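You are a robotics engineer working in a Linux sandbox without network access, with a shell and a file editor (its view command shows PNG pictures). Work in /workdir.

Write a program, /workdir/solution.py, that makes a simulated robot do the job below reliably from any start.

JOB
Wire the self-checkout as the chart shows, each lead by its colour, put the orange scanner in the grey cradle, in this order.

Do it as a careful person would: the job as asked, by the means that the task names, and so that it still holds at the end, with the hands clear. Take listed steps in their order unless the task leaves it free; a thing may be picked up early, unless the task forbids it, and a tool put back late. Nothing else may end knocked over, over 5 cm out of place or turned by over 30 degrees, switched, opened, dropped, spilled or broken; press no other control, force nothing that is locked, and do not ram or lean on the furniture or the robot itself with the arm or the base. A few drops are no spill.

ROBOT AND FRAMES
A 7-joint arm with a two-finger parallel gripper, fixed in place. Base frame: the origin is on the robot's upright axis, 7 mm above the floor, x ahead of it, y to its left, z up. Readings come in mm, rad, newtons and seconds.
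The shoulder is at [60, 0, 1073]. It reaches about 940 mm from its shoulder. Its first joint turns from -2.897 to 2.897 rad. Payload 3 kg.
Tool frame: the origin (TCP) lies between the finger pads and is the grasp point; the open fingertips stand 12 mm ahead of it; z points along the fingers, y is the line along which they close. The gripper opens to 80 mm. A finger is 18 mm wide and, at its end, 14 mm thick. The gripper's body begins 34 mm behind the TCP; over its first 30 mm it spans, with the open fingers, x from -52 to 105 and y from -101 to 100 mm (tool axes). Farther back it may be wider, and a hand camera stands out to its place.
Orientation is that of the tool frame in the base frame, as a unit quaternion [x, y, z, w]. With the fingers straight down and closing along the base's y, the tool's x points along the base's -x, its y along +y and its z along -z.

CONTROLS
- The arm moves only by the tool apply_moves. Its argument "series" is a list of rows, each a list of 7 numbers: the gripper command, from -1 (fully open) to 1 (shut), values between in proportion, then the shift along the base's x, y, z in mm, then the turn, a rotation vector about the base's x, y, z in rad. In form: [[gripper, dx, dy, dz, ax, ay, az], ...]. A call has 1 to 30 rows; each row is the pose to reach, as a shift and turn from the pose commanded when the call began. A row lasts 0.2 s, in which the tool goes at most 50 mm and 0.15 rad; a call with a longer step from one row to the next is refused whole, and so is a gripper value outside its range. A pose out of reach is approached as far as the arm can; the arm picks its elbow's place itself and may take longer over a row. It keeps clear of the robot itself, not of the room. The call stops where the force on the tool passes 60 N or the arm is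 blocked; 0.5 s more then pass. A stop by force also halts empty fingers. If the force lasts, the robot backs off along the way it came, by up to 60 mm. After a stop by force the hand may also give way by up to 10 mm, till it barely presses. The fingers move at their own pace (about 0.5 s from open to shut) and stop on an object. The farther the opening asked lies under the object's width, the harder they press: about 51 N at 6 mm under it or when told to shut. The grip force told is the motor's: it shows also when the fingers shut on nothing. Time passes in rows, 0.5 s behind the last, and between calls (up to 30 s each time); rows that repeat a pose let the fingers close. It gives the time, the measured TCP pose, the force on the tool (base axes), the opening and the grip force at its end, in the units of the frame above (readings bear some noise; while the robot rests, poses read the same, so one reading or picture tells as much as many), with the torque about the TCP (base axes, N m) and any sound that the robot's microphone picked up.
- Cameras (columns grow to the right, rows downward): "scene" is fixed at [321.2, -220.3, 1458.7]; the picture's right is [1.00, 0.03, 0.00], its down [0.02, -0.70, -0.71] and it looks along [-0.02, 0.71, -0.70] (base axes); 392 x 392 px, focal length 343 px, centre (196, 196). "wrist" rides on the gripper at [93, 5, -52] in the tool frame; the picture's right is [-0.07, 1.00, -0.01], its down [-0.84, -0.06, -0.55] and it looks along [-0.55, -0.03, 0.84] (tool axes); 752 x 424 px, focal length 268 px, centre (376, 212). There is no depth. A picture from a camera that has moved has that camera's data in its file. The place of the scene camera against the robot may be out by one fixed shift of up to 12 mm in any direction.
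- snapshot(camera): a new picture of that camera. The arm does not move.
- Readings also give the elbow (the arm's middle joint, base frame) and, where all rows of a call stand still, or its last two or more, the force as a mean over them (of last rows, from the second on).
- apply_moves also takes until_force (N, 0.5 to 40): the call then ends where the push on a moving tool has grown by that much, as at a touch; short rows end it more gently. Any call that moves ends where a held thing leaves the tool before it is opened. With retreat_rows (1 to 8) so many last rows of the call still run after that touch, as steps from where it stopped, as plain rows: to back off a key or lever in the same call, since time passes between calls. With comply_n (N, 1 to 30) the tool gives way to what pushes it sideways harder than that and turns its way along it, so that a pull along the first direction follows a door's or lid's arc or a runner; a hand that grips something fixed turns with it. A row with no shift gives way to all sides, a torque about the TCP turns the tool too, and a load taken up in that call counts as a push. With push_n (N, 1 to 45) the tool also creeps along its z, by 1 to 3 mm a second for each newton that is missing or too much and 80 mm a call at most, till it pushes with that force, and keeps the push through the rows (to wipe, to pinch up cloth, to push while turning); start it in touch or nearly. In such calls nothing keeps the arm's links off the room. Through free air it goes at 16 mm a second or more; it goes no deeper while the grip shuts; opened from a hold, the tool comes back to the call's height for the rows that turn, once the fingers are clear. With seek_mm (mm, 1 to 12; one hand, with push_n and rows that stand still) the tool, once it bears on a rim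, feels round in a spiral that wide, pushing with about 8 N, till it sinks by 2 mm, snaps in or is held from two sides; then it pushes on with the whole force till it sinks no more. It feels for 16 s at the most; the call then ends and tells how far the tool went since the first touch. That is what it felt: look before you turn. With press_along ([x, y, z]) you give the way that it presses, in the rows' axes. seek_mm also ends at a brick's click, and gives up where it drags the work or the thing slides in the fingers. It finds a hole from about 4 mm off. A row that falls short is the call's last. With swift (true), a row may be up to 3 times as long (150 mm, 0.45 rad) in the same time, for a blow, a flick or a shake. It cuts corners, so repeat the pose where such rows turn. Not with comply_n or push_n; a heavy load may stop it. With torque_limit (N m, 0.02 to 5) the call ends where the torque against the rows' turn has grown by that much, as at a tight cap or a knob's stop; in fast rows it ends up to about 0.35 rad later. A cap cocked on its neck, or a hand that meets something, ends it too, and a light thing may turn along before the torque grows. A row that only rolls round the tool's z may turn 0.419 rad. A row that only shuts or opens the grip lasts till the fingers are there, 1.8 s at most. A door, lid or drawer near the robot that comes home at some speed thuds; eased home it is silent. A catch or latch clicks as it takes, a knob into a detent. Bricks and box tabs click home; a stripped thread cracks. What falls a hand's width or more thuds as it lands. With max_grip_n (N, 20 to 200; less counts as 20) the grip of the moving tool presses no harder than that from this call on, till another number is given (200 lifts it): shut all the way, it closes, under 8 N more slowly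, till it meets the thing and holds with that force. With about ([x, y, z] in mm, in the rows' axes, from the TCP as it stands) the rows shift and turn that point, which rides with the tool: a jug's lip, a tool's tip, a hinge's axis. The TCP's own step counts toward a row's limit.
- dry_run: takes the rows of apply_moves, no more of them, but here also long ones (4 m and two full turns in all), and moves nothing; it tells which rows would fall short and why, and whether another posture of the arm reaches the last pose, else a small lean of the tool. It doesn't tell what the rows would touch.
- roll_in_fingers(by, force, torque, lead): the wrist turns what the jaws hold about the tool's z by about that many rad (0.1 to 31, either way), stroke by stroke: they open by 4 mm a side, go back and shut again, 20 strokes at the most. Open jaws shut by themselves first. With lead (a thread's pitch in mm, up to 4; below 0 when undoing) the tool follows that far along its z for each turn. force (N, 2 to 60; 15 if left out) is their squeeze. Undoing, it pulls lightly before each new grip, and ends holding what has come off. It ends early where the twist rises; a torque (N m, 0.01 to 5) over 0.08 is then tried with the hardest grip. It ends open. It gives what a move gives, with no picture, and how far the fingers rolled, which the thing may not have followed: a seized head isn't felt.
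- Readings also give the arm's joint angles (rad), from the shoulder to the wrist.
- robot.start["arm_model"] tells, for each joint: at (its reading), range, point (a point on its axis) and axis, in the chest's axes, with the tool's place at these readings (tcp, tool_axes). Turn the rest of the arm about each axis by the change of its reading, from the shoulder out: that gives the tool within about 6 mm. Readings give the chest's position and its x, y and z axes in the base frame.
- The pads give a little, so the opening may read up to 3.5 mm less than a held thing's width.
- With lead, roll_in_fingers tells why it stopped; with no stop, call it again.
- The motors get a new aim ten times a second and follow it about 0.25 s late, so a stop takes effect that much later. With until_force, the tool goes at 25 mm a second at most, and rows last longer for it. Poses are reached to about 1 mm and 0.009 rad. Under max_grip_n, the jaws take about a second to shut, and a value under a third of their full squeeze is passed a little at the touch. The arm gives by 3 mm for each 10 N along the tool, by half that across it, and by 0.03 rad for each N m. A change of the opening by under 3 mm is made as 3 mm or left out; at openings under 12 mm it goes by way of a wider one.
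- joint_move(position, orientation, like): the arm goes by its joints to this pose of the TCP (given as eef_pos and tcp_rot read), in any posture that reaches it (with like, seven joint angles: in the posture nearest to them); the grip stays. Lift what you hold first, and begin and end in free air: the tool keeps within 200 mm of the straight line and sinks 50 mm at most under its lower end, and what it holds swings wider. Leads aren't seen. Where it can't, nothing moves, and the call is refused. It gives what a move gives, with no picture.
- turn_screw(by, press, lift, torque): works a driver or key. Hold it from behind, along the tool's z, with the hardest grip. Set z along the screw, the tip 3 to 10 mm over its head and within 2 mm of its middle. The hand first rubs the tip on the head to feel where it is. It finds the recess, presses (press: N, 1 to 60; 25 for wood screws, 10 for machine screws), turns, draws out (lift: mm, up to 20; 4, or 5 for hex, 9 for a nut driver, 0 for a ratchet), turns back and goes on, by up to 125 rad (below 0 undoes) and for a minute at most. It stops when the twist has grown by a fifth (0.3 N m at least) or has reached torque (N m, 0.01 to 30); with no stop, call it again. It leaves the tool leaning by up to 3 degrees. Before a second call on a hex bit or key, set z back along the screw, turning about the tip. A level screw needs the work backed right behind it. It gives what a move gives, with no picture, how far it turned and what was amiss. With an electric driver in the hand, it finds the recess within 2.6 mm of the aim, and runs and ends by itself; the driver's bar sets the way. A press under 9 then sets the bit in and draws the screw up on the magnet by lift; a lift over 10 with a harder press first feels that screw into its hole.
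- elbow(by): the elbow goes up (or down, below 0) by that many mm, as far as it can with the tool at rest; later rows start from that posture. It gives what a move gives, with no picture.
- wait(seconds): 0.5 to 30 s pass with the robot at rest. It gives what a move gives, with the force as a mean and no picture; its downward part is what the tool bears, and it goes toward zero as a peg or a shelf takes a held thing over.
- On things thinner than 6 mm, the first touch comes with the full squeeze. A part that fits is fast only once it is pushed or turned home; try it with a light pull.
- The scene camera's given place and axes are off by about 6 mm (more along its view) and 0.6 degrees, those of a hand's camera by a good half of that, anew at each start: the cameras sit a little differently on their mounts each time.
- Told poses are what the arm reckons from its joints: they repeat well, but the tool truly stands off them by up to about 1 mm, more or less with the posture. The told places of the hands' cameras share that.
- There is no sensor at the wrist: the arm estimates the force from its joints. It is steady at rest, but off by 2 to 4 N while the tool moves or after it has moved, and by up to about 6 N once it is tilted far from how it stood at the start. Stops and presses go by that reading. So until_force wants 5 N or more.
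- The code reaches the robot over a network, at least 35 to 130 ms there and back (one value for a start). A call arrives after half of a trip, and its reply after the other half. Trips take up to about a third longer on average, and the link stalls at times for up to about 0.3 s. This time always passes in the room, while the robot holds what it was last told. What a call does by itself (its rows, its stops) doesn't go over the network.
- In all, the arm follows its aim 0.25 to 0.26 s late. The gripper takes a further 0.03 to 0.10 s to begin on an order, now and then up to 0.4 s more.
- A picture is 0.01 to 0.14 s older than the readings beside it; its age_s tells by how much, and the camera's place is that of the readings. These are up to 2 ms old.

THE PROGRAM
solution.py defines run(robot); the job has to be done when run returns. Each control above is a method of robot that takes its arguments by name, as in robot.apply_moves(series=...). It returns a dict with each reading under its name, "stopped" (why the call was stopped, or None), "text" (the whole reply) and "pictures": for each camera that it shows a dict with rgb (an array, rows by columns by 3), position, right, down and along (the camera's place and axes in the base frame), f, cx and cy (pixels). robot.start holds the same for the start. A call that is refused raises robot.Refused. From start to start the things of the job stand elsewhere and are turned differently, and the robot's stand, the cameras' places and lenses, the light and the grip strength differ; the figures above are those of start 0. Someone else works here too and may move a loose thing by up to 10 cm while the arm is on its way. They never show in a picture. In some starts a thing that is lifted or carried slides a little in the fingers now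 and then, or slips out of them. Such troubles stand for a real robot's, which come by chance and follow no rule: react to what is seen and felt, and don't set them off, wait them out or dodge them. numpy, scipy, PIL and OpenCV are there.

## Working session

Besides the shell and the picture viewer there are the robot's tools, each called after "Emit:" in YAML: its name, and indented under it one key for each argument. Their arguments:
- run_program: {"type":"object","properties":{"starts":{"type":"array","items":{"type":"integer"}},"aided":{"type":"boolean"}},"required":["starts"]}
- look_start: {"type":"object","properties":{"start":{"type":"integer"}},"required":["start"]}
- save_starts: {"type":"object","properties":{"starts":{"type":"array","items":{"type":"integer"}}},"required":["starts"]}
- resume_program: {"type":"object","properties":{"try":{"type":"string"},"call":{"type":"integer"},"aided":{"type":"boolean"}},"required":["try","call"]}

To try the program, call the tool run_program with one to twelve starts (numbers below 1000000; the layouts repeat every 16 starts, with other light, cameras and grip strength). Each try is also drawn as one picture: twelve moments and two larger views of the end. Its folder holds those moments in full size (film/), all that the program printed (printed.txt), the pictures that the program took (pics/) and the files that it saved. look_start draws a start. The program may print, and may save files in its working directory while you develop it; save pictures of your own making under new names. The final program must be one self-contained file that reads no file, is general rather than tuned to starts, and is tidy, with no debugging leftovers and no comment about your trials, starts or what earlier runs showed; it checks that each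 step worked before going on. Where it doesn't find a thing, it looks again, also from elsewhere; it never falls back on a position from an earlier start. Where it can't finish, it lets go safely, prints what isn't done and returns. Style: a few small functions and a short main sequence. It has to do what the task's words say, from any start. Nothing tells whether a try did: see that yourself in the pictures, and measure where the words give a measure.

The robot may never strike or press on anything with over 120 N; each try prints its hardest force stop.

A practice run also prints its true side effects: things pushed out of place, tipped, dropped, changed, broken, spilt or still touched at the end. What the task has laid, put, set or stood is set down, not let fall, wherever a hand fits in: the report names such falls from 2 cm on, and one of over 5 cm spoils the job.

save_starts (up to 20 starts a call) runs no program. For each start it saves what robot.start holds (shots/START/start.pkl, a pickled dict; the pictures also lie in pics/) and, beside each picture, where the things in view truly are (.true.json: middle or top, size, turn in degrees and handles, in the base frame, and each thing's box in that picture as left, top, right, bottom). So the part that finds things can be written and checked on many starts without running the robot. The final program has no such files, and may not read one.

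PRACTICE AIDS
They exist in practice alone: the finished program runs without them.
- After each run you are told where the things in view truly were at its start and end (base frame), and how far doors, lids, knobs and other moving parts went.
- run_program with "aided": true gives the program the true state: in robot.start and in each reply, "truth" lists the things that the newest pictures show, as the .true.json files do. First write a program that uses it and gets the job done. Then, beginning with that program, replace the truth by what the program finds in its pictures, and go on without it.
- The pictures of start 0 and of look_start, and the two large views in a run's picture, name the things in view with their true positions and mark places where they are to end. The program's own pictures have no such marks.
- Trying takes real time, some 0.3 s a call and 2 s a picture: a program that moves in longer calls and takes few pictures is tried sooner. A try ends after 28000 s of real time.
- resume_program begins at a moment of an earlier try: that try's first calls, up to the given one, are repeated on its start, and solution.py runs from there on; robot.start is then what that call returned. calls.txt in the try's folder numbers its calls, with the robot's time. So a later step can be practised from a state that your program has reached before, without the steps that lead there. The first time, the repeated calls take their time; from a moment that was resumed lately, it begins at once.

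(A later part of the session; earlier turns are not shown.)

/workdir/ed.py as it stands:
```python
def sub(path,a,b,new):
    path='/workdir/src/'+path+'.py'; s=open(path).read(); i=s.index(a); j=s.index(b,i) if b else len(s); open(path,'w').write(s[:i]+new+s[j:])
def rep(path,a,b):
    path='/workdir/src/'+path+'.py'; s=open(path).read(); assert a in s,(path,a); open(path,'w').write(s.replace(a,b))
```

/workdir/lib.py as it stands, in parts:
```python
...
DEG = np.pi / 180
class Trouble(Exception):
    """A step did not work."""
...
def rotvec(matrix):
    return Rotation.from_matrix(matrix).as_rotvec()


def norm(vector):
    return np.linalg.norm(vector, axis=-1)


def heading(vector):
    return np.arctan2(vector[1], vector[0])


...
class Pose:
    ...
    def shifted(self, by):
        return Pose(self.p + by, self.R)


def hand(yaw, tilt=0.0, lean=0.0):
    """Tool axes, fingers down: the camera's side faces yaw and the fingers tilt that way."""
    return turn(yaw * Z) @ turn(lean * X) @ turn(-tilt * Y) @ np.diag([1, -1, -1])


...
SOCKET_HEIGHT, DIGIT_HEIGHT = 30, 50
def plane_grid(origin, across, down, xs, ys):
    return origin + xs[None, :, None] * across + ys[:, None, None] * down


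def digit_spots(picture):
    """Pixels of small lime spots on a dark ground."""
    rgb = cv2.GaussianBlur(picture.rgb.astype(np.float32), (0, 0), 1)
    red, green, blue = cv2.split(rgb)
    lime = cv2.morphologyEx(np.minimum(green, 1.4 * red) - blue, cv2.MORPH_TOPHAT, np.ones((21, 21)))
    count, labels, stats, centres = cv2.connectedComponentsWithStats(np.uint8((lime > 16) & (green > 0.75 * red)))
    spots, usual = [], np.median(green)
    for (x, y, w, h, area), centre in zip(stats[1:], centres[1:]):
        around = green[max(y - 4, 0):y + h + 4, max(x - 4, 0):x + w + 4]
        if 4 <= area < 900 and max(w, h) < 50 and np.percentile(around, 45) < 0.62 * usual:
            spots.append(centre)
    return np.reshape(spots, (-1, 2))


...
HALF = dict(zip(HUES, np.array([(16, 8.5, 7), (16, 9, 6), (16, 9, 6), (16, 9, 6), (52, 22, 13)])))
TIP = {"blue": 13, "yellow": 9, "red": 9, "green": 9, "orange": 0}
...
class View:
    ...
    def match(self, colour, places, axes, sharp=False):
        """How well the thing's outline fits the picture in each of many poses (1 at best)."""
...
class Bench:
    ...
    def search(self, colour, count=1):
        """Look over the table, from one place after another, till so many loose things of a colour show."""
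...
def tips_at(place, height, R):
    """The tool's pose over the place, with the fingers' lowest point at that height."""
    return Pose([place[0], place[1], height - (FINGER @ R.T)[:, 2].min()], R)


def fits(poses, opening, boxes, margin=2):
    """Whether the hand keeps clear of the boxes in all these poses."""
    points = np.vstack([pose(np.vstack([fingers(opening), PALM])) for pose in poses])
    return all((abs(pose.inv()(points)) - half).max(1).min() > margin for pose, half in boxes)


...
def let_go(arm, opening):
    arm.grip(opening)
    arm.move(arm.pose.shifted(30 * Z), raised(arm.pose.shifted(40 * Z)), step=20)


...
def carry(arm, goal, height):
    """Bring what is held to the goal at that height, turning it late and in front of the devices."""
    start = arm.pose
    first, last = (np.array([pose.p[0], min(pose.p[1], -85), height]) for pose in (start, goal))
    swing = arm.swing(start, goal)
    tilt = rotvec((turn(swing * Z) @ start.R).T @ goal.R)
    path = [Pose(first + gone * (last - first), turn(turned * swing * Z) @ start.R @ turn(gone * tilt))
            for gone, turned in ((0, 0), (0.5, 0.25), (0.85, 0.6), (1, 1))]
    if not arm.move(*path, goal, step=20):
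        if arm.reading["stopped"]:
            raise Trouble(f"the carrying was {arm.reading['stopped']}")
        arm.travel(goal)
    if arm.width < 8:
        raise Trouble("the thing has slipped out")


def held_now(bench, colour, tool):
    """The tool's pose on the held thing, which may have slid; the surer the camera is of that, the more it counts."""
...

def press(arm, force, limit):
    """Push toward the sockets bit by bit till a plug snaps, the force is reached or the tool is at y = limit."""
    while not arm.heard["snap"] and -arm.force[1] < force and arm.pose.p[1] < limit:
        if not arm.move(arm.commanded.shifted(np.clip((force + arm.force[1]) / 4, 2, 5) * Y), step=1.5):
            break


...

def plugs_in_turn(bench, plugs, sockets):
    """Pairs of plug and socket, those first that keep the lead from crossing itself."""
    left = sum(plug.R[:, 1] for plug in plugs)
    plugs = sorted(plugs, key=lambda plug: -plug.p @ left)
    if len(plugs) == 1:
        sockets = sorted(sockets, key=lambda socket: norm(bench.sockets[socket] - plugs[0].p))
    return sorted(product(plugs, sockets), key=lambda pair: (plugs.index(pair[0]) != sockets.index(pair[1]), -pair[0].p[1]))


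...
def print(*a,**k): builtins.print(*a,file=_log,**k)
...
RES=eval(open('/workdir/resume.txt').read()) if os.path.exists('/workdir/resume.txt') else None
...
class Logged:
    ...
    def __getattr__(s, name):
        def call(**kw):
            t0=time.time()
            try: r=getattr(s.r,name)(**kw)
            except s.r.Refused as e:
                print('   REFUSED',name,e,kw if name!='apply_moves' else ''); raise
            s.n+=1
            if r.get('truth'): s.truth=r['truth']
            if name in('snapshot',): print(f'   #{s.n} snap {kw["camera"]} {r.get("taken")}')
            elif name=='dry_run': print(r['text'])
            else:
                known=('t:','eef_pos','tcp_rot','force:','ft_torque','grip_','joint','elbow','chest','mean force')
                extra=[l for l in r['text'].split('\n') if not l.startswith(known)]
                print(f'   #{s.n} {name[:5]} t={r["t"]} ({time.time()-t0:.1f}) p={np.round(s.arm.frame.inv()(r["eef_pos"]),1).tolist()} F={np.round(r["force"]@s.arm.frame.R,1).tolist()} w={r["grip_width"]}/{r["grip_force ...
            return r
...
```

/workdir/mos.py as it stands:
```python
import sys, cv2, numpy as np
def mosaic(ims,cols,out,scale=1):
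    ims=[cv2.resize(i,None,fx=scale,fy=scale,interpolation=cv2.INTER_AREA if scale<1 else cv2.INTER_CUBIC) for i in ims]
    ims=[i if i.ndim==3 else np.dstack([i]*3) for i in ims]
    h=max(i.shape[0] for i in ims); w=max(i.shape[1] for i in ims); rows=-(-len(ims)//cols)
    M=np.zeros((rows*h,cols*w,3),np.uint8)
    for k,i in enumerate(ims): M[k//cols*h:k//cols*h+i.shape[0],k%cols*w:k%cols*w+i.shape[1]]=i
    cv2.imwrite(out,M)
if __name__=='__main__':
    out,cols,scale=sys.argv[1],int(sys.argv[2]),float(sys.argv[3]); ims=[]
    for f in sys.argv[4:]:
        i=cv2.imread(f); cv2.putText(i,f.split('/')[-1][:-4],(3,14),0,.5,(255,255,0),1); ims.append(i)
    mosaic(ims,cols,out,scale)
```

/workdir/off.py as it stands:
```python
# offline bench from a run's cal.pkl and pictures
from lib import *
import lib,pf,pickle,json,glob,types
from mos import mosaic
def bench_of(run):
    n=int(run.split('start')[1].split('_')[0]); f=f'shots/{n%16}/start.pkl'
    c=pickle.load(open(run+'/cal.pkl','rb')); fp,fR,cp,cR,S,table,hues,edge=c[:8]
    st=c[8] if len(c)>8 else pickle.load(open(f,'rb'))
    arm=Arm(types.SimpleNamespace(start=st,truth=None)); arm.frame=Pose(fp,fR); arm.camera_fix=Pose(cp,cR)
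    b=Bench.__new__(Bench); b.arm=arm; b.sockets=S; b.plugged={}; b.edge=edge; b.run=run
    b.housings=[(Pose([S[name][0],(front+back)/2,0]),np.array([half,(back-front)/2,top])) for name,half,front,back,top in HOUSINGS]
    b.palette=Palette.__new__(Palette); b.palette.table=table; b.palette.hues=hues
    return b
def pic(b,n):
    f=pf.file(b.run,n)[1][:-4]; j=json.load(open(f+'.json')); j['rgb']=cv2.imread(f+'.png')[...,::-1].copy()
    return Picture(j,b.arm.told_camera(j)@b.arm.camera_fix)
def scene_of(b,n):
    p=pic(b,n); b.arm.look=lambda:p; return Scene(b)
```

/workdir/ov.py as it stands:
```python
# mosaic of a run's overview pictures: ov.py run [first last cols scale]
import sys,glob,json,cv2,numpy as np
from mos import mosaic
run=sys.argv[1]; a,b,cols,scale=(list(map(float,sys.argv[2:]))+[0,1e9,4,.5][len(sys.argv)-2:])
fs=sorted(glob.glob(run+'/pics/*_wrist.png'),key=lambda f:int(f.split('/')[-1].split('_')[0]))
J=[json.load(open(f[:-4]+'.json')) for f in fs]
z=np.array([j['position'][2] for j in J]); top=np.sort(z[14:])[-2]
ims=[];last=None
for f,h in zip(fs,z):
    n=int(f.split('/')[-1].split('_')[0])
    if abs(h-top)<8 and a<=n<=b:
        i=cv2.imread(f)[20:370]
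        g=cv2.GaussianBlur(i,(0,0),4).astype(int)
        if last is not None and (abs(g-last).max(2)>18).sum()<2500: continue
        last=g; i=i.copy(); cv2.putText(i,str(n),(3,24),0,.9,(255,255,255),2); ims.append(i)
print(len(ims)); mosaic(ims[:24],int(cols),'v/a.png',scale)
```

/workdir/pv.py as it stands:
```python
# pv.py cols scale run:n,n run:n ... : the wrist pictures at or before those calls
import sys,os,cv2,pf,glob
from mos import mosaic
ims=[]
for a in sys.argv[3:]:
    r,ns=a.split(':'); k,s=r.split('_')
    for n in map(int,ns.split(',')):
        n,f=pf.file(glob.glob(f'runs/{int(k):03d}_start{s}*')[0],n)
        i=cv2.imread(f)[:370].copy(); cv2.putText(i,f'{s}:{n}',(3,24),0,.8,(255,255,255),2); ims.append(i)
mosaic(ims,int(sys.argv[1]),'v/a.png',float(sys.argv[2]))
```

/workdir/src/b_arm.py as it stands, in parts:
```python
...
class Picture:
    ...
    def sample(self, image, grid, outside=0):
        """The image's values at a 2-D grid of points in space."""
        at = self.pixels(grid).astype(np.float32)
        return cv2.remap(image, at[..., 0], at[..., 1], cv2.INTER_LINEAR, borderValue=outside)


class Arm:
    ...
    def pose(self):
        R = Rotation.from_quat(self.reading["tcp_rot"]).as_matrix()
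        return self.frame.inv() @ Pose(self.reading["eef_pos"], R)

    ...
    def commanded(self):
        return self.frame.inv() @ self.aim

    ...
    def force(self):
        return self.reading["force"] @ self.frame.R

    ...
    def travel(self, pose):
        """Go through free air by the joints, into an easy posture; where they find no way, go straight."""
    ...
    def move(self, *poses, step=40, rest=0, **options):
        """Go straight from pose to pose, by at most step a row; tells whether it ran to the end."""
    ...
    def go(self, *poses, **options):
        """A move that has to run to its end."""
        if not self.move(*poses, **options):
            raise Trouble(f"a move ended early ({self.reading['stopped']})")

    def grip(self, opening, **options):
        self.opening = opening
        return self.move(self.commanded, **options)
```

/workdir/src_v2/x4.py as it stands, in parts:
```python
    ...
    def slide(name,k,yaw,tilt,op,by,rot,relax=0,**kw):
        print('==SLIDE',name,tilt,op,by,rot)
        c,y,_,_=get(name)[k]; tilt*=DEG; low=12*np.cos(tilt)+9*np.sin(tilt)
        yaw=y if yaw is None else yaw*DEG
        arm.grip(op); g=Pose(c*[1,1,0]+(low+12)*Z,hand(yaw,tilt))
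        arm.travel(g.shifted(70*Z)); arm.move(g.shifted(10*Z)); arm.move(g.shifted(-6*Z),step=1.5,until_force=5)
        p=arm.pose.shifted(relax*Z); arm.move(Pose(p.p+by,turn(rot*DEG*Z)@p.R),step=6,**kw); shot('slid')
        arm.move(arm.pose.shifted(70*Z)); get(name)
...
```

```bash
cd /workdir && ./seg 24_62 0 21; python3 pv.py 2 1 24_62:9,19
```

```text
#1 p=[199.6 -31.7 38.8] F=[0.1 -0.7 -0.3] w=17.3/18.6 {'max_grip_n': 200} 1
#2 p=[200.2 -25.1 38.6] F=[0.3 -0.6 -1.0] w=17.3/18.7 {uf17} 9 stopped in row 9:  
#3 p=[199.1 -24.6 39.3] F=[0.6 -1.7 -2.0] w=17.3/19.2 {'push_n': 12 'seek_mm': 4} 4 the tool went since the first touch: [-0.5 1.0 0.6] stopped in row 4: it sank and bear
#4 p=[199.2 -24.5 39.5] F=[-2.6 -16.9 2.2] w=17.3/18.9 4
#5 p=[199.4 -22.7 39.6] F=[-1.6 -17.6 1.9] w=17.3/19.1 2
#6 p=[199.4 -22.0 39.6] F=[-1.5 -20.3 2.7] w=17.3/19.0 2
#7 p=[199.2 -22.1 39.6] F=[-3.5 -26.8 4.2] w=17.3/18.6 2
PUSH [-0.39 -3.39  0.8 ] 0
#8 p=[199.1 -22.0 39.7] F=[0.0 -1.7 -1.7] w=17.3/19.4 1
#9 p=[199.1 -22.0 39.7] F=[0.1 -0.8 -1.7] w=23.5/0.1 1
#11 p=[199.0 -59.7 40.1] F=[-0.0 0.3 -0.7] w=23.5/0.0 4
#12 p=[198.9 -59.6 40.0] F=[-0.1 0.2 -0.8] w=10.3/0.0 1
#13 p=[199.4 -45.9 38.3] F=[0.1 -0.5 -0.2] w=10.6/0.1 {uf12} 9 stopped in row 8:  
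#14 p=[199.8 -45.5 38.1] F=[-1.3 -13.9 -0.3] w=10.8/0.2 4
#15 p=[199.8 -44.8 36.3] F=[-1.1 -25.4 -1.7] w=10.6/0.9 4
#16 p=[199.8 -44.6 35.1] F=[-3.9 -40.5 0.1] w=10.6/1.2 4
#17 p=[200.0 -44.4 34.6] F=[-5.6 -47.0 1.2] w=10.6/0.2 2
ROCK [  0.88 -22.41  -5.1 ] 0
#18 p=[200.2 -47.8 34.4] F=[0.1 0.6 0.2] w=10.6/0.3 5
#20 p=[200.2 -47.9 34.5] F=[0.6 0.6 -0.5] w=23.5/0.0 1
#21 p=[200.2 -48.0 99.4] F=[0.1 0.6 -2.1] w=23.5/0.0 4Traceback (most recent call last):
  File "/workdir/pv.py", line 8, in <module>
    n,f=pf.file(glob.glob(f'runs/{int(k):03d}_start{s}*')[0],n)
        ~~~~~~~^^^^^^^^^^^^^^^^^^^^^^^^^^^^^^^^^^^^^^^^^^^^^^^^
  File "/workdir/pf.py", line 8, in file
    F=files(run); n=max(k for k in F if k<=n); return n,F[n]
                    ~~~^^^^^^^^^^^^^^^^^^^^^^
ValueError: max() iterable argument is empty
```

View /workdir/v/a.png

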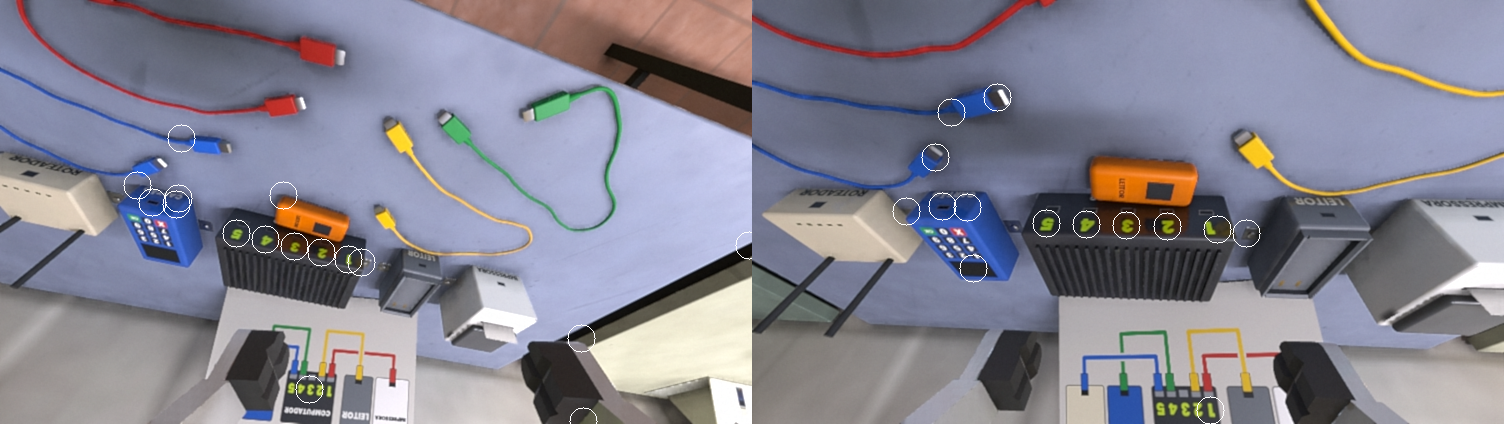

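```bash
cd /workdir && python3 pv.py 2 1 24_62:10,19; grep END runs/024_start62/log.txt | grep terminal
```

```text
  ~END card terminal green at [199.9, -15.8, 29.8] pitch 0.0 score 0.00 true-off [-2.9, 0.6, -1.6] dyaw -1 tilt 94 h 16
```

View /workdir/v/a.png

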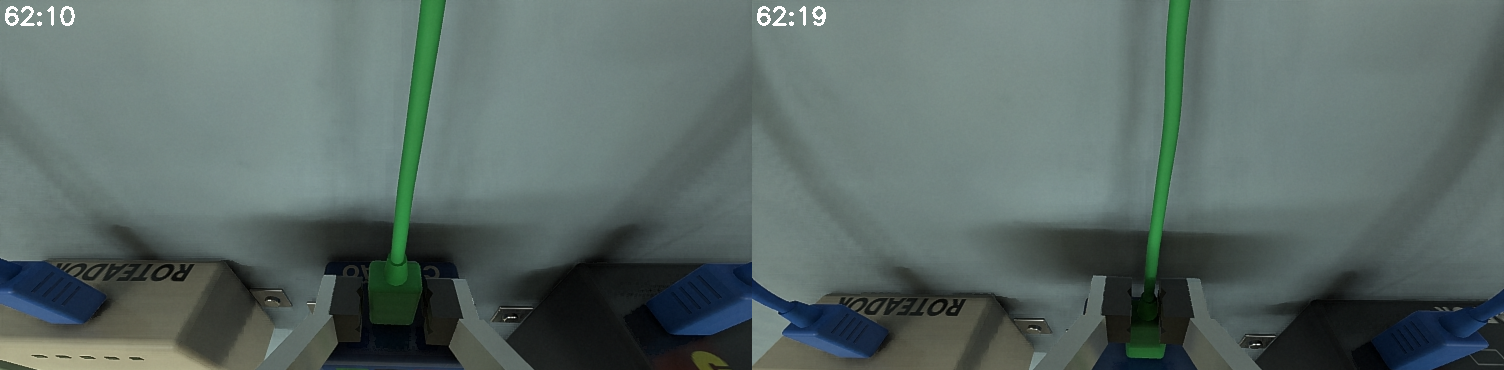

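```bash
cd /workdir && cat > e2.py <<'E'
from ed import *
rep('c_survey','''lime = cv2.morphologyEx(np.minimum(green, 1.4 * red) - blue, cv2''','''lime = cv2.morphologyEx(np.maximum(np.minimum(green, 1.4 * red) - blue, 0), cv2''')
rep('c_survey','(lime > 16)','(lime > 32)')
rep('g_act','''np.clip((force + arm.force[1]) / 4, 2, 5) * Y), step=1.5):''','''np.clip((force + arm.force[1]) / 4, 2, 5) * (Y + SAG * Z)), step=1.5):''')
rep('g_act','''def press(arm''','''SAG = 0.3  # the arm sinks by this part of what it gives under a level push


def press(arm''')
rep('g_act','''    start = arm.pose
    arm.go(start.shifted(-38 * Y), step=10)''','''    start = tips_at(arm.pose.p, SOCKET_HEIGHT - 10, hand(heading(arm.pose.R[:, 0])))
    arm.go(arm.pose.shifted(-20 * Y), start.shifted(-38 * Y), step=10)''')
rep('dev_log','''w={r["grip_width"]}''','''r={np.round(rotvec(s.arm.frame.R.T@Rotation.from_quat(r["tcp_rot"]).as_matrix()@s.arm.aim.R.T@s.arm.frame.R)/DEG,1).tolist() if RES else ""} w={r["grip_width"]}''')
E
python3 e2.py && ./mk; sed -i 's/s\/, \/ \/g;/s\/, \/ \/g; s\/ r= \/ \/;/' lg; cat lg
```

```text
#!/bin/bash
grep -vE "snap (wrist|scene)" | sed -E 's/stops so far: [0-9]+, the hardest at [0-9]+ N//; s/; the commanded pose.*//; s/ \([0-9.]+\) / /; s/ \{\} / /; s/, / /g; s/ r= / /; s/the force on the tool//; s/\(the readings.*//'
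```

Emit:
resume_program:
  try: "023_start62"
  call: 129
  aided: true

```text
start 62: the program ran to its end; ended at 257 s after 23 calls; force stops 0; side effects: sc red lead a on the floor; sc red lead b on the floor; picture: runs/025_start62/film.png
truly, at the start (base frame, mm): red lead middle [527.0, -43.0, 749.0]; red plug middle [453.0, 53.0, 752.0], turned -19.0 degrees; red plug middle [486.0, 122.0, 752.0], turned 21.0 degrees; yellow lead middle [262.0, 533.0, 749.0]; yellow plug middle [331.0, 446.0, 752.0], turned -108.0 degrees; yellow plug middle [405.0, 427.0, 752.0], turned -133.0 degrees; green lead middle [177.0, 389.0, 749.0]; green plug middle [249.0, 227.0, 752.0], turned -148.0 degrees; green plug middle [243.0, 303.0, 752.0], turned 178.0 degrees; blue lead middle [709.0, 86.0, 749.0]; blue plug middle [604.0, 170.0, 753.0], turned 29.0 degrees; blue plug middle [606.0, 214.0, 753.0], turned 34.0 degrees; orange scanner middle [408.0, 263.0, 759.0], turned -17.0 degrees; grey cradle top [407.0, 548.0, 792.0], turned -46.0 degrees
truly, at the end (base frame, mm): yellow lead middle [262.0, 533.0, 749.0]; yellow plug middle [331.0, 446.0, 752.0], turned -108.0 degrees; yellow plug middle [405.0, 427.0, 752.0], turned -133.0 degrees; green lead middle [442.0, 117.0, 755.0]; green plug middle [628.0, 205.0, 777.0], turned -47.0 degrees; green plug middle [342.0, 279.0, 752.0], turned -1.0 degrees; blue lead middle [540.0, 101.0, 758.0]; blue plug middle [546.0, 292.0, 776.0], turned -45.0 degrees; blue plug middle [731.0, 102.0, 777.0], turned -46.0 degrees; orange scanner middle [408.0, 263.0, 759.0], turned -17.0 degrees; grey cradle top [407.0, 548.0, 792.0], turned -46.0 degrees
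RESULT 2 False
```

```bash
cd /workdir && ./seg 25_62 0 21;  grep END runs/025_start62/log.txt | grep terminal
```

```text
#1 p=[199.6 -31.7 38.8] F=[0.1 -0.7 -0.3] r=[0.0 -0.0 -0.0] w=17.3/18.6 {'max_grip_n': 200} 1
#2 p=[200.2 -25.1 38.6] F=[0.3 -0.6 -1.0] r=[-0.4 0.0 0.1] w=17.3/18.7 {uf17} 9 stopped in row 9:  
#3 p=[199.1 -24.6 39.3] F=[0.6 -1.7 -2.0] r=[-1.6 0.2 -1.8] w=17.3/19.2 {'push_n': 12 'seek_mm': 4} 4 the tool went since the first touch: [-0.5 1.0 0.6] stopped in row 4
#4 p=[199.1 -24.4 39.5] F=[-2.3 -15.7 -0.2] r=[-0.6 0.1 0.0] w=17.3/18.9 4
#5 p=[199.4 -23.2 39.7] F=[-1.6 -16.5 -2.1] r=[-0.8 0.1 -0.1] w=17.3/19.1 2
#6 p=[199.2 -22.7 39.7] F=[-2.5 -21.4 -0.7] r=[-0.8 0.1 -0.1] w=17.3/18.7 2
#7 p=[199.2 -22.5 39.9] F=[-4.2 -26.9 -1.2] r=[-1.2 0.1 -0.1] w=17.3/18.7 2
PUSH [-0.38 -3.81  1.1 ] 0
#8 p=[199.2 -22.5 39.8] F=[-0.3 -1.3 -1.6] r=[-1.0 0.1 -0.1] w=17.3/19.2 1
#9 p=[199.2 -22.5 39.9] F=[-0.1 -0.1 -1.5] r=[0.2 -0.1 -0.0] w=23.5/0.1 1
#11 p=[199.0 -60.8 32.3] F=[-0.2 -0.5 -0.7] r=[-7.2 0.1 0.0] w=23.5/0.0 4
#12 p=[198.5 -60.5 32.2] F=[-0.4 -0.3 -1.2] r=[0.1 -0.0 0.0] w=10.3/0.2 1
#13 p=[198.9 -44.6 31.2] F=[0.2 -1.8 0.2] r=[0.1 -0.2 0.2] w=10.6/0.4 {uf12} 9 stopped in row 9:  
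#14 p=[198.9 -44.7 32.0] F=[-1.5 -14.1 -0.2] r=[-0.4 0.0 0.3] w=10.6/0.2 4
#15 p=[199.2 -44.5 31.8] F=[-3.7 -28.3 1.4] r=[-0.8 0.1 0.2] w=10.6/1.2 4
#16 p=[199.1 -44.4 32.0] F=[-3.7 -39.9 1.1] r=[-1.1 0.1 0.2] w=10.6/0.8 4
#17 p=[199.2 -40.3 32.4] F=[-3.1 -36.2 -1.0] r=[-1.1 0.1 0.2] w=10.6/0.6 2 heard: snap
ROCK [ -0.02 -17.75   0.4 ] 1
#18 p=[198.8 -43.7 32.6] F=[0.9 -0.1 -0.5] r=[-0.9 0.0 0.3] w=10.3/0.0 4
#20 p=[198.7 -44.4 32.7] F=[0.5 0.4 -1.2] r=[-0.2 0.1 0.1] w=23.5/0.0 1
#21 p=[198.5 -44.8 100.4] F=[-0.2 -0.1 -1.0] r=[-0.2 0.1 0.1] w=23.5/0.1 4
  ~END card terminal green at [199.9, -15.8, 29.8] pitch 0.0 score 0.00 true-off [-0.0, 0.6, 0.4] dyaw -1 tilt 89 h 13
```

```bash
cd /workdir && cat > e2.py <<'E'
from ed import *
sub('g_act','def press(arm','def plugs_in_turn','''def press(arm, force, limit=-12):
    """Push toward the sockets bit by bit till a plug snaps, the force is reached or y is at the limit; then ease off."""
    while not arm.heard["snap"] and -arm.force[1] < force and arm.pose.p[1] < limit:
        if not arm.move(arm.commanded.shifted(np.clip((force + arm.force[1]) / 3.5, 2, 7) * (Y + SAG * Z)), step=2):
            break
    arm.move(arm.pose)


def push_in(arm, colour, home):
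    """Push the held plug at its socket, and feel round if it meets the rim; tells whether the tip went in."""
    def entered():
        return arm.heard["snap"] or home.p[1] - arm.pose.p[1] < TIP[colour] - 3

    arm.heard["snap"] = 0
    arm.move(home, step=1.5, until_force=9)
    press(arm, 20)
    if entered() or not arm.move(arm.commanded, rest=3, push_n=12, seek_mm=4, press_along=(arm.frame.R @ Y).tolist()):
        press(arm, 30)
    print("PUSH", arm.pose.p - home.p, arm.heard["snap"])  # DEV
    return entered()


def press_from_behind(arm):
    """Press a plug home that sticks in its socket, with the fingers astride its cable, where they cannot slide."""
    beside, opening = tips_at(arm.pose.p, SOCKET_HEIGHT - 10, hand(heading(arm.pose.R[:, 0]))), arm.opening
    arm.go(arm.pose.shifted(-20 * Y), beside.shifted(-38 * Y), step=10)
    arm.grip(10)
    arm.move(beside.shifted(-12 * Y), step=3, until_force=12)
    press(arm, 49, beside.p[1] - 8)
    print("ROCK", arm.pose.p - beside.p, arm.heard["snap"])  # DEV
    arm.move(arm.pose.shifted(-3 * Y))
    arm.grip(opening)


def plug_in(bench, colour, planned, socket):
    """Bring the held plug to the socket and push till it snaps in; if it does not, draw it out and try once more."""
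    arm, seat, opening = bench.arm, bench.seat(socket), 2 * HALF[colour][1] + 5
    before = (seat @ planned).shifted(30 * Z - 40 * Y)
    carry(arm, before, min(80 + 0.15 * norm(seat.p - arm.pose.p), 140))
    for _ in range(2):
        home = seat @ held_now(bench, colour, planned)
        ready = home.shifted(-(TIP[colour] + 4) * Y)
        if not fits([home.shifted(-4 * Y)], opening, bench.housings, 0):
            break
        arm.go(ready.shifted(14 * Z - 4 * Y), step=20)
        arm.go(ready, step=4, until_force=8)
        if push_in(arm, colour, home):
            arm.grip(opening)
            if not arm.heard["snap"]:
                press_from_behind(arm)
            if arm.heard["snap"]:
                bench.plugged[socket] = colour
                return let_go(arm, opening)
            arm.go((seat @ planned).shifted(-4 * Y), step=5, until_force=10)
            arm.grip(0)
        arm.go(ready.shifted(-10 * Y), before, step=5, until_force=40)
        arm.travel(before)
    raise Trouble(f"the {colour} plug did not snap into the {socket}")


''')
E
python3 e2.py && ./mk; rm resume.txt; ./sm runs/023_start62 | cut -c1-700; python3 ov.py runs/023_start62 0 125 2 1
```

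```text
023_start62 #38 blue [178 -25] 169 router | #40 blue [209 -58] 164 port 5 | H 25 -8 5 29 0 B18 | ROCK 45 [0 0 0] | ok | #62 blue [169 -17] 122 router | DRAG blue 4 slack 467 [192 -52] [60 -104] tilt -15 | #77 blue [276 -26] 70 router | DRAG blue 4 slack 468 [261 -65] [31 -116] tilt 15 | #92 blue [320 -171] 72 router | H 0 -3 1 29 0 B10 | <thud> | ROCK 45 [1 -1 0] | ok | #115 green [-81 -272] -14 terminal | H 0 -3 1 30 0 B10 | REFUSED joint_move it found no way there; nothing moved {'positi | ROCK 45 [1 1 -1] | ok | #138 green [-54 -165] 135 port 4 | H 0 -3 1 30 0 B10 | ROCK 45 [0 1 -1] | ok | #161 yellow [-114 -20] 3 reader | #163 yellow [-181 -59] 27 port 2 | #165 yellow [-114 -20] 3 port 2
5
```

View /workdir/v/a.png

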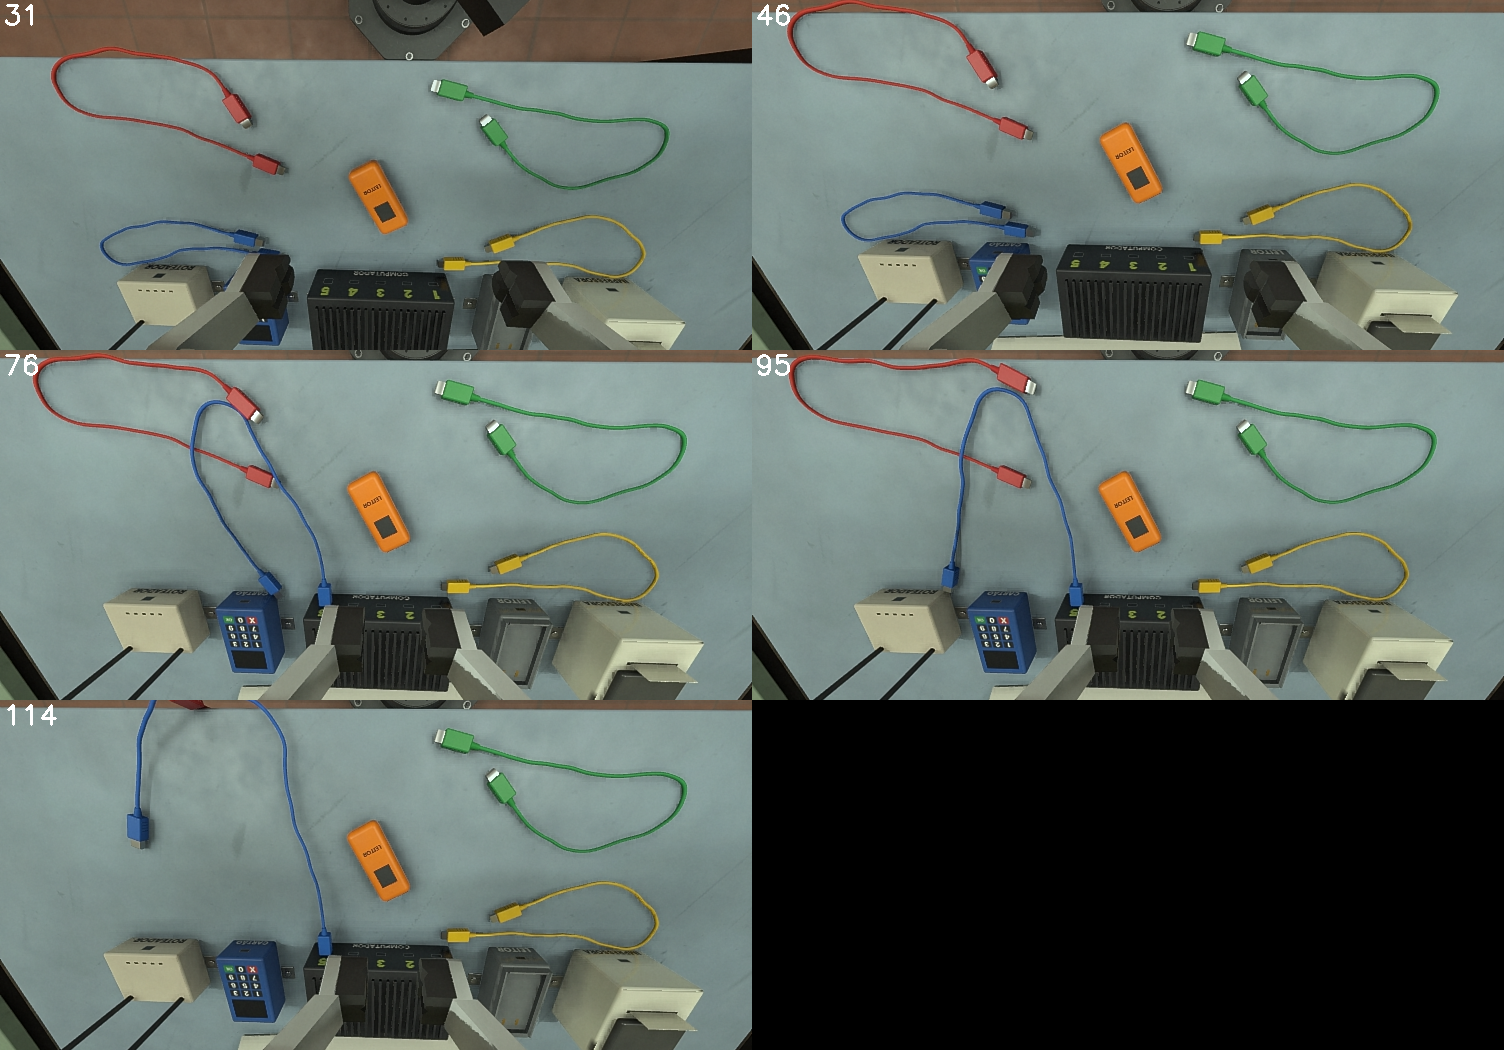

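```bash
cd /workdir && cat > t13.py <<'E'
from off import *
import re,sys
ims=[]
for r in sorted(glob.glob('runs/014_*')+glob.glob('runs/023_*')):
    if not os.path.exists(r+'/cal.pkl'): continue
    b=bench_of(r); n=0; k=0; want={}; high=False
    for l in open(r+'/log.txt'):
        m=re.match(r' +#(\d+)',l); n=int(m[1]) if m else n
        m=re.search(r'joint.*p=\[(.*?)\]',l)
        if m: p=eval(m[1]); high=p[2]>230 and abs(p[0])<30
        if l.startswith('PUSH') and l.strip().endswith('1'): k+=1
        if l.startswith('  scene') and high and k not in want: want[k]=n
    for k in (0,2,4):
        if k in want:
            p=pic(b,want[k]); i=p.sample(p.rgb,plane_grid(0,X,Y,np.arange(-200,520,2.7),np.arange(0,-350,-2.7)))[...,::-1].copy()
        else: i=0*i
        cv2.putText(i,r[-2:]+':'+str(k),(3,14),0,.5,(0,0,0),2); ims.append(i)
mosaic(ims,6,'v/a.png',1)
E
python3 t13.py; grep -c ONTOP runs/014*/log.txt | tr '\n' ' '
```

```text
runs/014_start48/log.txt:0 runs/014_start49/log.txt:2 runs/014_start50/log.txt:0 runs/014_start51/log.txt:1 runs/014_start52/log.txt:0 runs/014_start54/log.txt:2 runs/014_start55/log.txt:3 runs/014_start56/log.txt:1 
```

View /workdir/v/a.png

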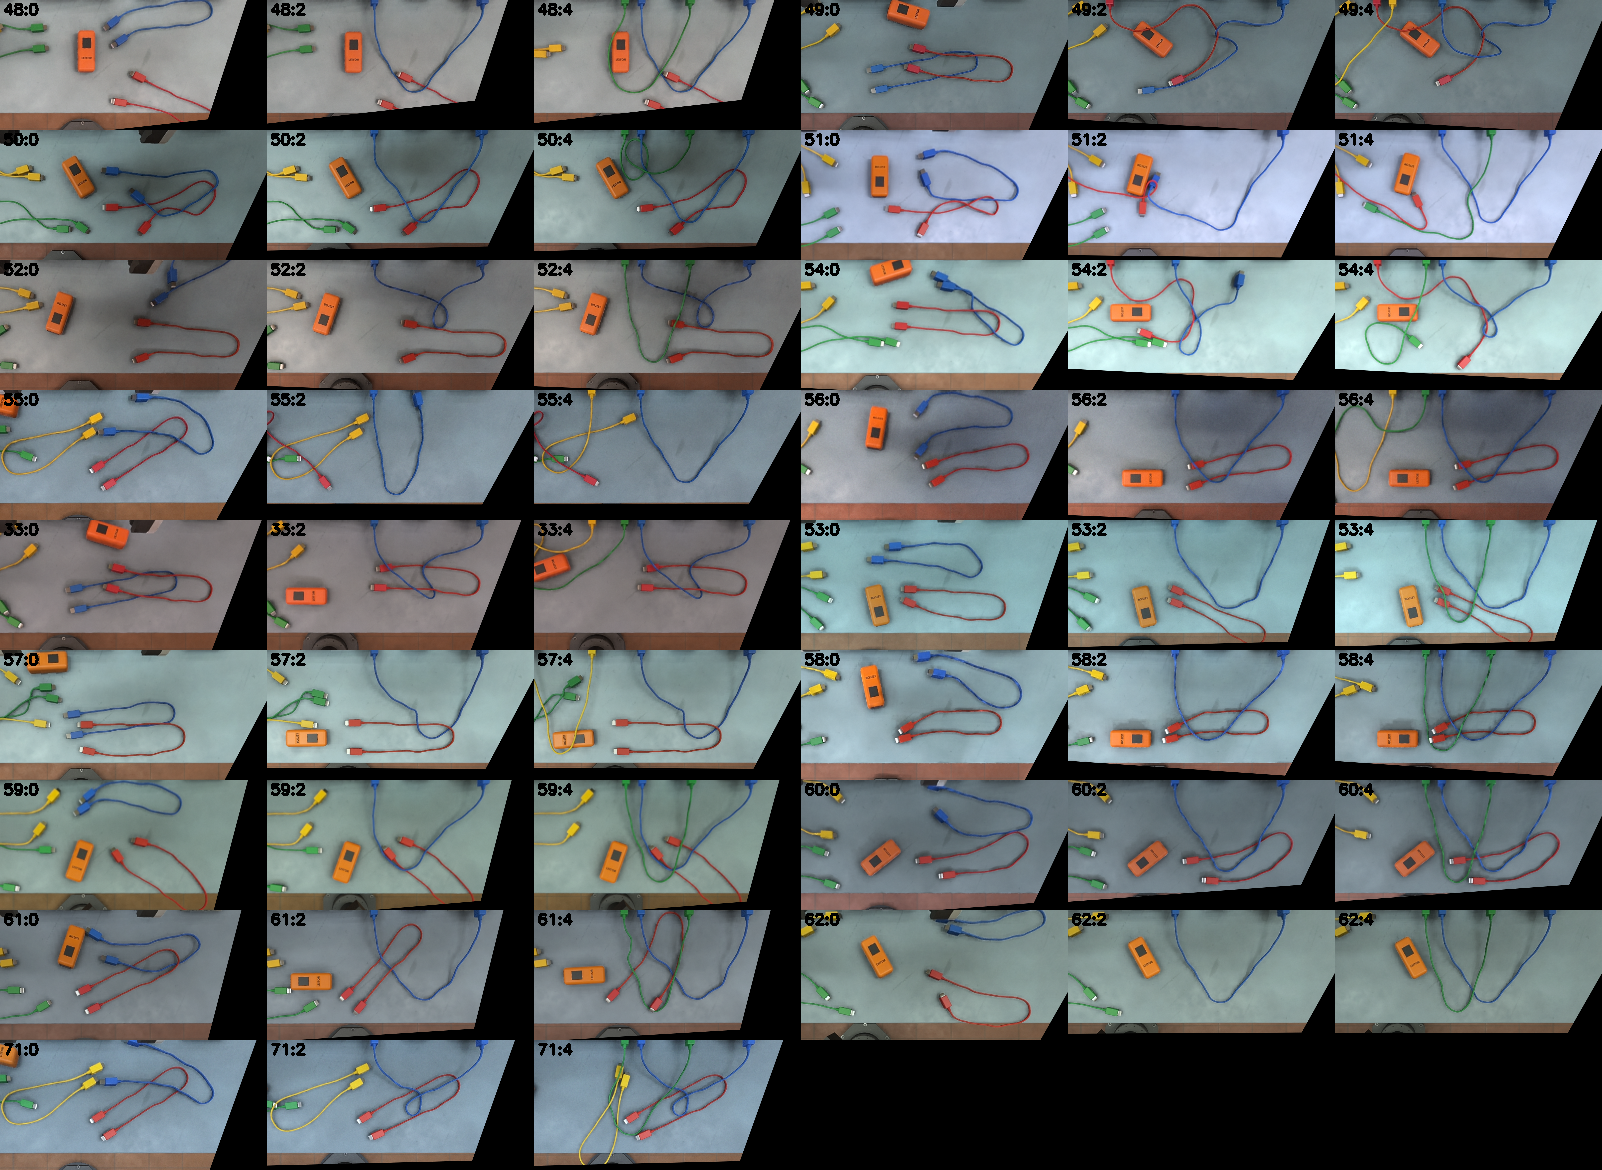

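```bash
cd /workdir && ./sm runs/023_start57 | tr '|' '\n' | grep -vE "^ #[0-9]+ (green|red|yellow|blue).*(port [0-9]) $" | tr '\n' '|' | cut -c1-2600; python3 ov.py runs/023_start57 100 440 4 .53
```

```text
023_start57 SHOVE 49 [52 0 0] [85 -53 0] yaw -87 tilt 0 | SHOVE 32 [47 -22 0] [66 -75 0] yaw 90 tilt 15 | H 0 -10 12 60 0 A10 | SETDOWN [0 0 0] | #77 blue [-2 -175] -173 router | #83 blue [6 -229] -171 router | DRAG blue 6 slack 449 [57 -165] [69 40] tilt 0 | #98 blue [58 -128] -155 router | H 0 -3 1 29 0 B10 | ok | DRAG blue 26 slack 321 [191 -246] [120 120] tilt 0 | H 0 -3 1 29 0 B10 | ok | #158 green [-58 -139] -12 terminal | #160 green [-62 -120] -13 terminal | DRAG green 11 slack 449 [-112 -134] [-50 0] tilt 0 | #179 green [-110 -140] -19 terminal | #181 green [-111 -119] -13 terminal | DRAG green 6 slack 449 [-167 -135] [-80 0] tilt 0 | #200 green [-191 -137] -18 terminal | #202 green [-191 -117] -14 terminal | DRAG green 6 slack 449 [-247 -135] [-48 -13] tilt 0 | #221 green [-240 -147] -13 terminal | #223 green [-239 -127] -14 terminal | DRAG green 8 slack 433 [-307 -158] [-43 -25] tilt 0 | #242 green [-283 -165] -6 terminal | #244 green [-284 -147] -9 terminal | DRAG green 13 slack 418 [-361 -194] [222 60] tilt 0 | #264 green [-61 -109] -10 terminal | #266 green [-67 -81] -4 terminal | DRAG green 8 slack 433 [-124 -114] [-40 -69] tilt 0 | #285 green [-109 -161] 5 terminal | #287 green [-110 -144] 4 terminal | DRAG green 6 slack 450 [-163 -180] [-69 40] tilt 0 | #306 green [-179 -125] 0 terminal | #308 green [-176 -108] 0 terminal | DRAG green 8 slack 466 [-222 -128] [-35 -35] tilt 0 | #327 green [-218 -151] 14 terminal | #329 green [-217 -127] 26 terminal | DRAG green 4 slack 466 [-260 -163] [-48 -13] tilt 0 | #348 green [-268 -162] 14 terminal | #350 green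 [-268 -137] 19 terminal | DRAG green 6 slack 450 [-324 -183] [164 44] tilt 0 | #368 yellow [-166 -71] -1 reader | #374 yellow [-113 -204] 3 reader | DRAG yellow 4 slack 466 [-157 -207] [-69 -40] tilt 0 | #389 yellow [-166 -72] 1 reader | H 0 -3 1 30 0 A10 | ok | #413 yellow [-164 -67] 34 reader | DRAG yellow 4 slack 466 [-199 -92] [-57 -57] tilt 0 | #428 yellow [-231 -112] 57 reader | H 3 -8 1 30 0 A18 | ok | #449 red [38 -272] 180 printer | H 3 -8 1 30 0 B18 | <STOP 60N #468> | ROCK 45 [0 5 -5] | PUSH [0 5 -5] 0 | SLID [-9 0 3] -11 | !#471 red plug did not snap into printer | SETDOWN [-1 0 -4] | H 3 -8 1 30 0 A10 | ROCK 45 [-1 8 -4] | <STOP 62N #498> | ok | #502 red [-320 -94] 97 printer | H 3 -8 1 30 0 B18 | PUSH [0 4 -5] 0 | SLID [-9 0 3] -11 | !#522 red plug did not snap into printer | SETDOWN [-4 6 -3] | #530 red [-268 -117] 71 printer | H 3 -8 1 30 0 B18 | ok | #557 green [-100 -127] -3 terminal | #559 green [-90 -86] 33 terminal | DRAG green 21 slack 385 [-195 -183] [-116 -31] tilt 0 | 
15
```

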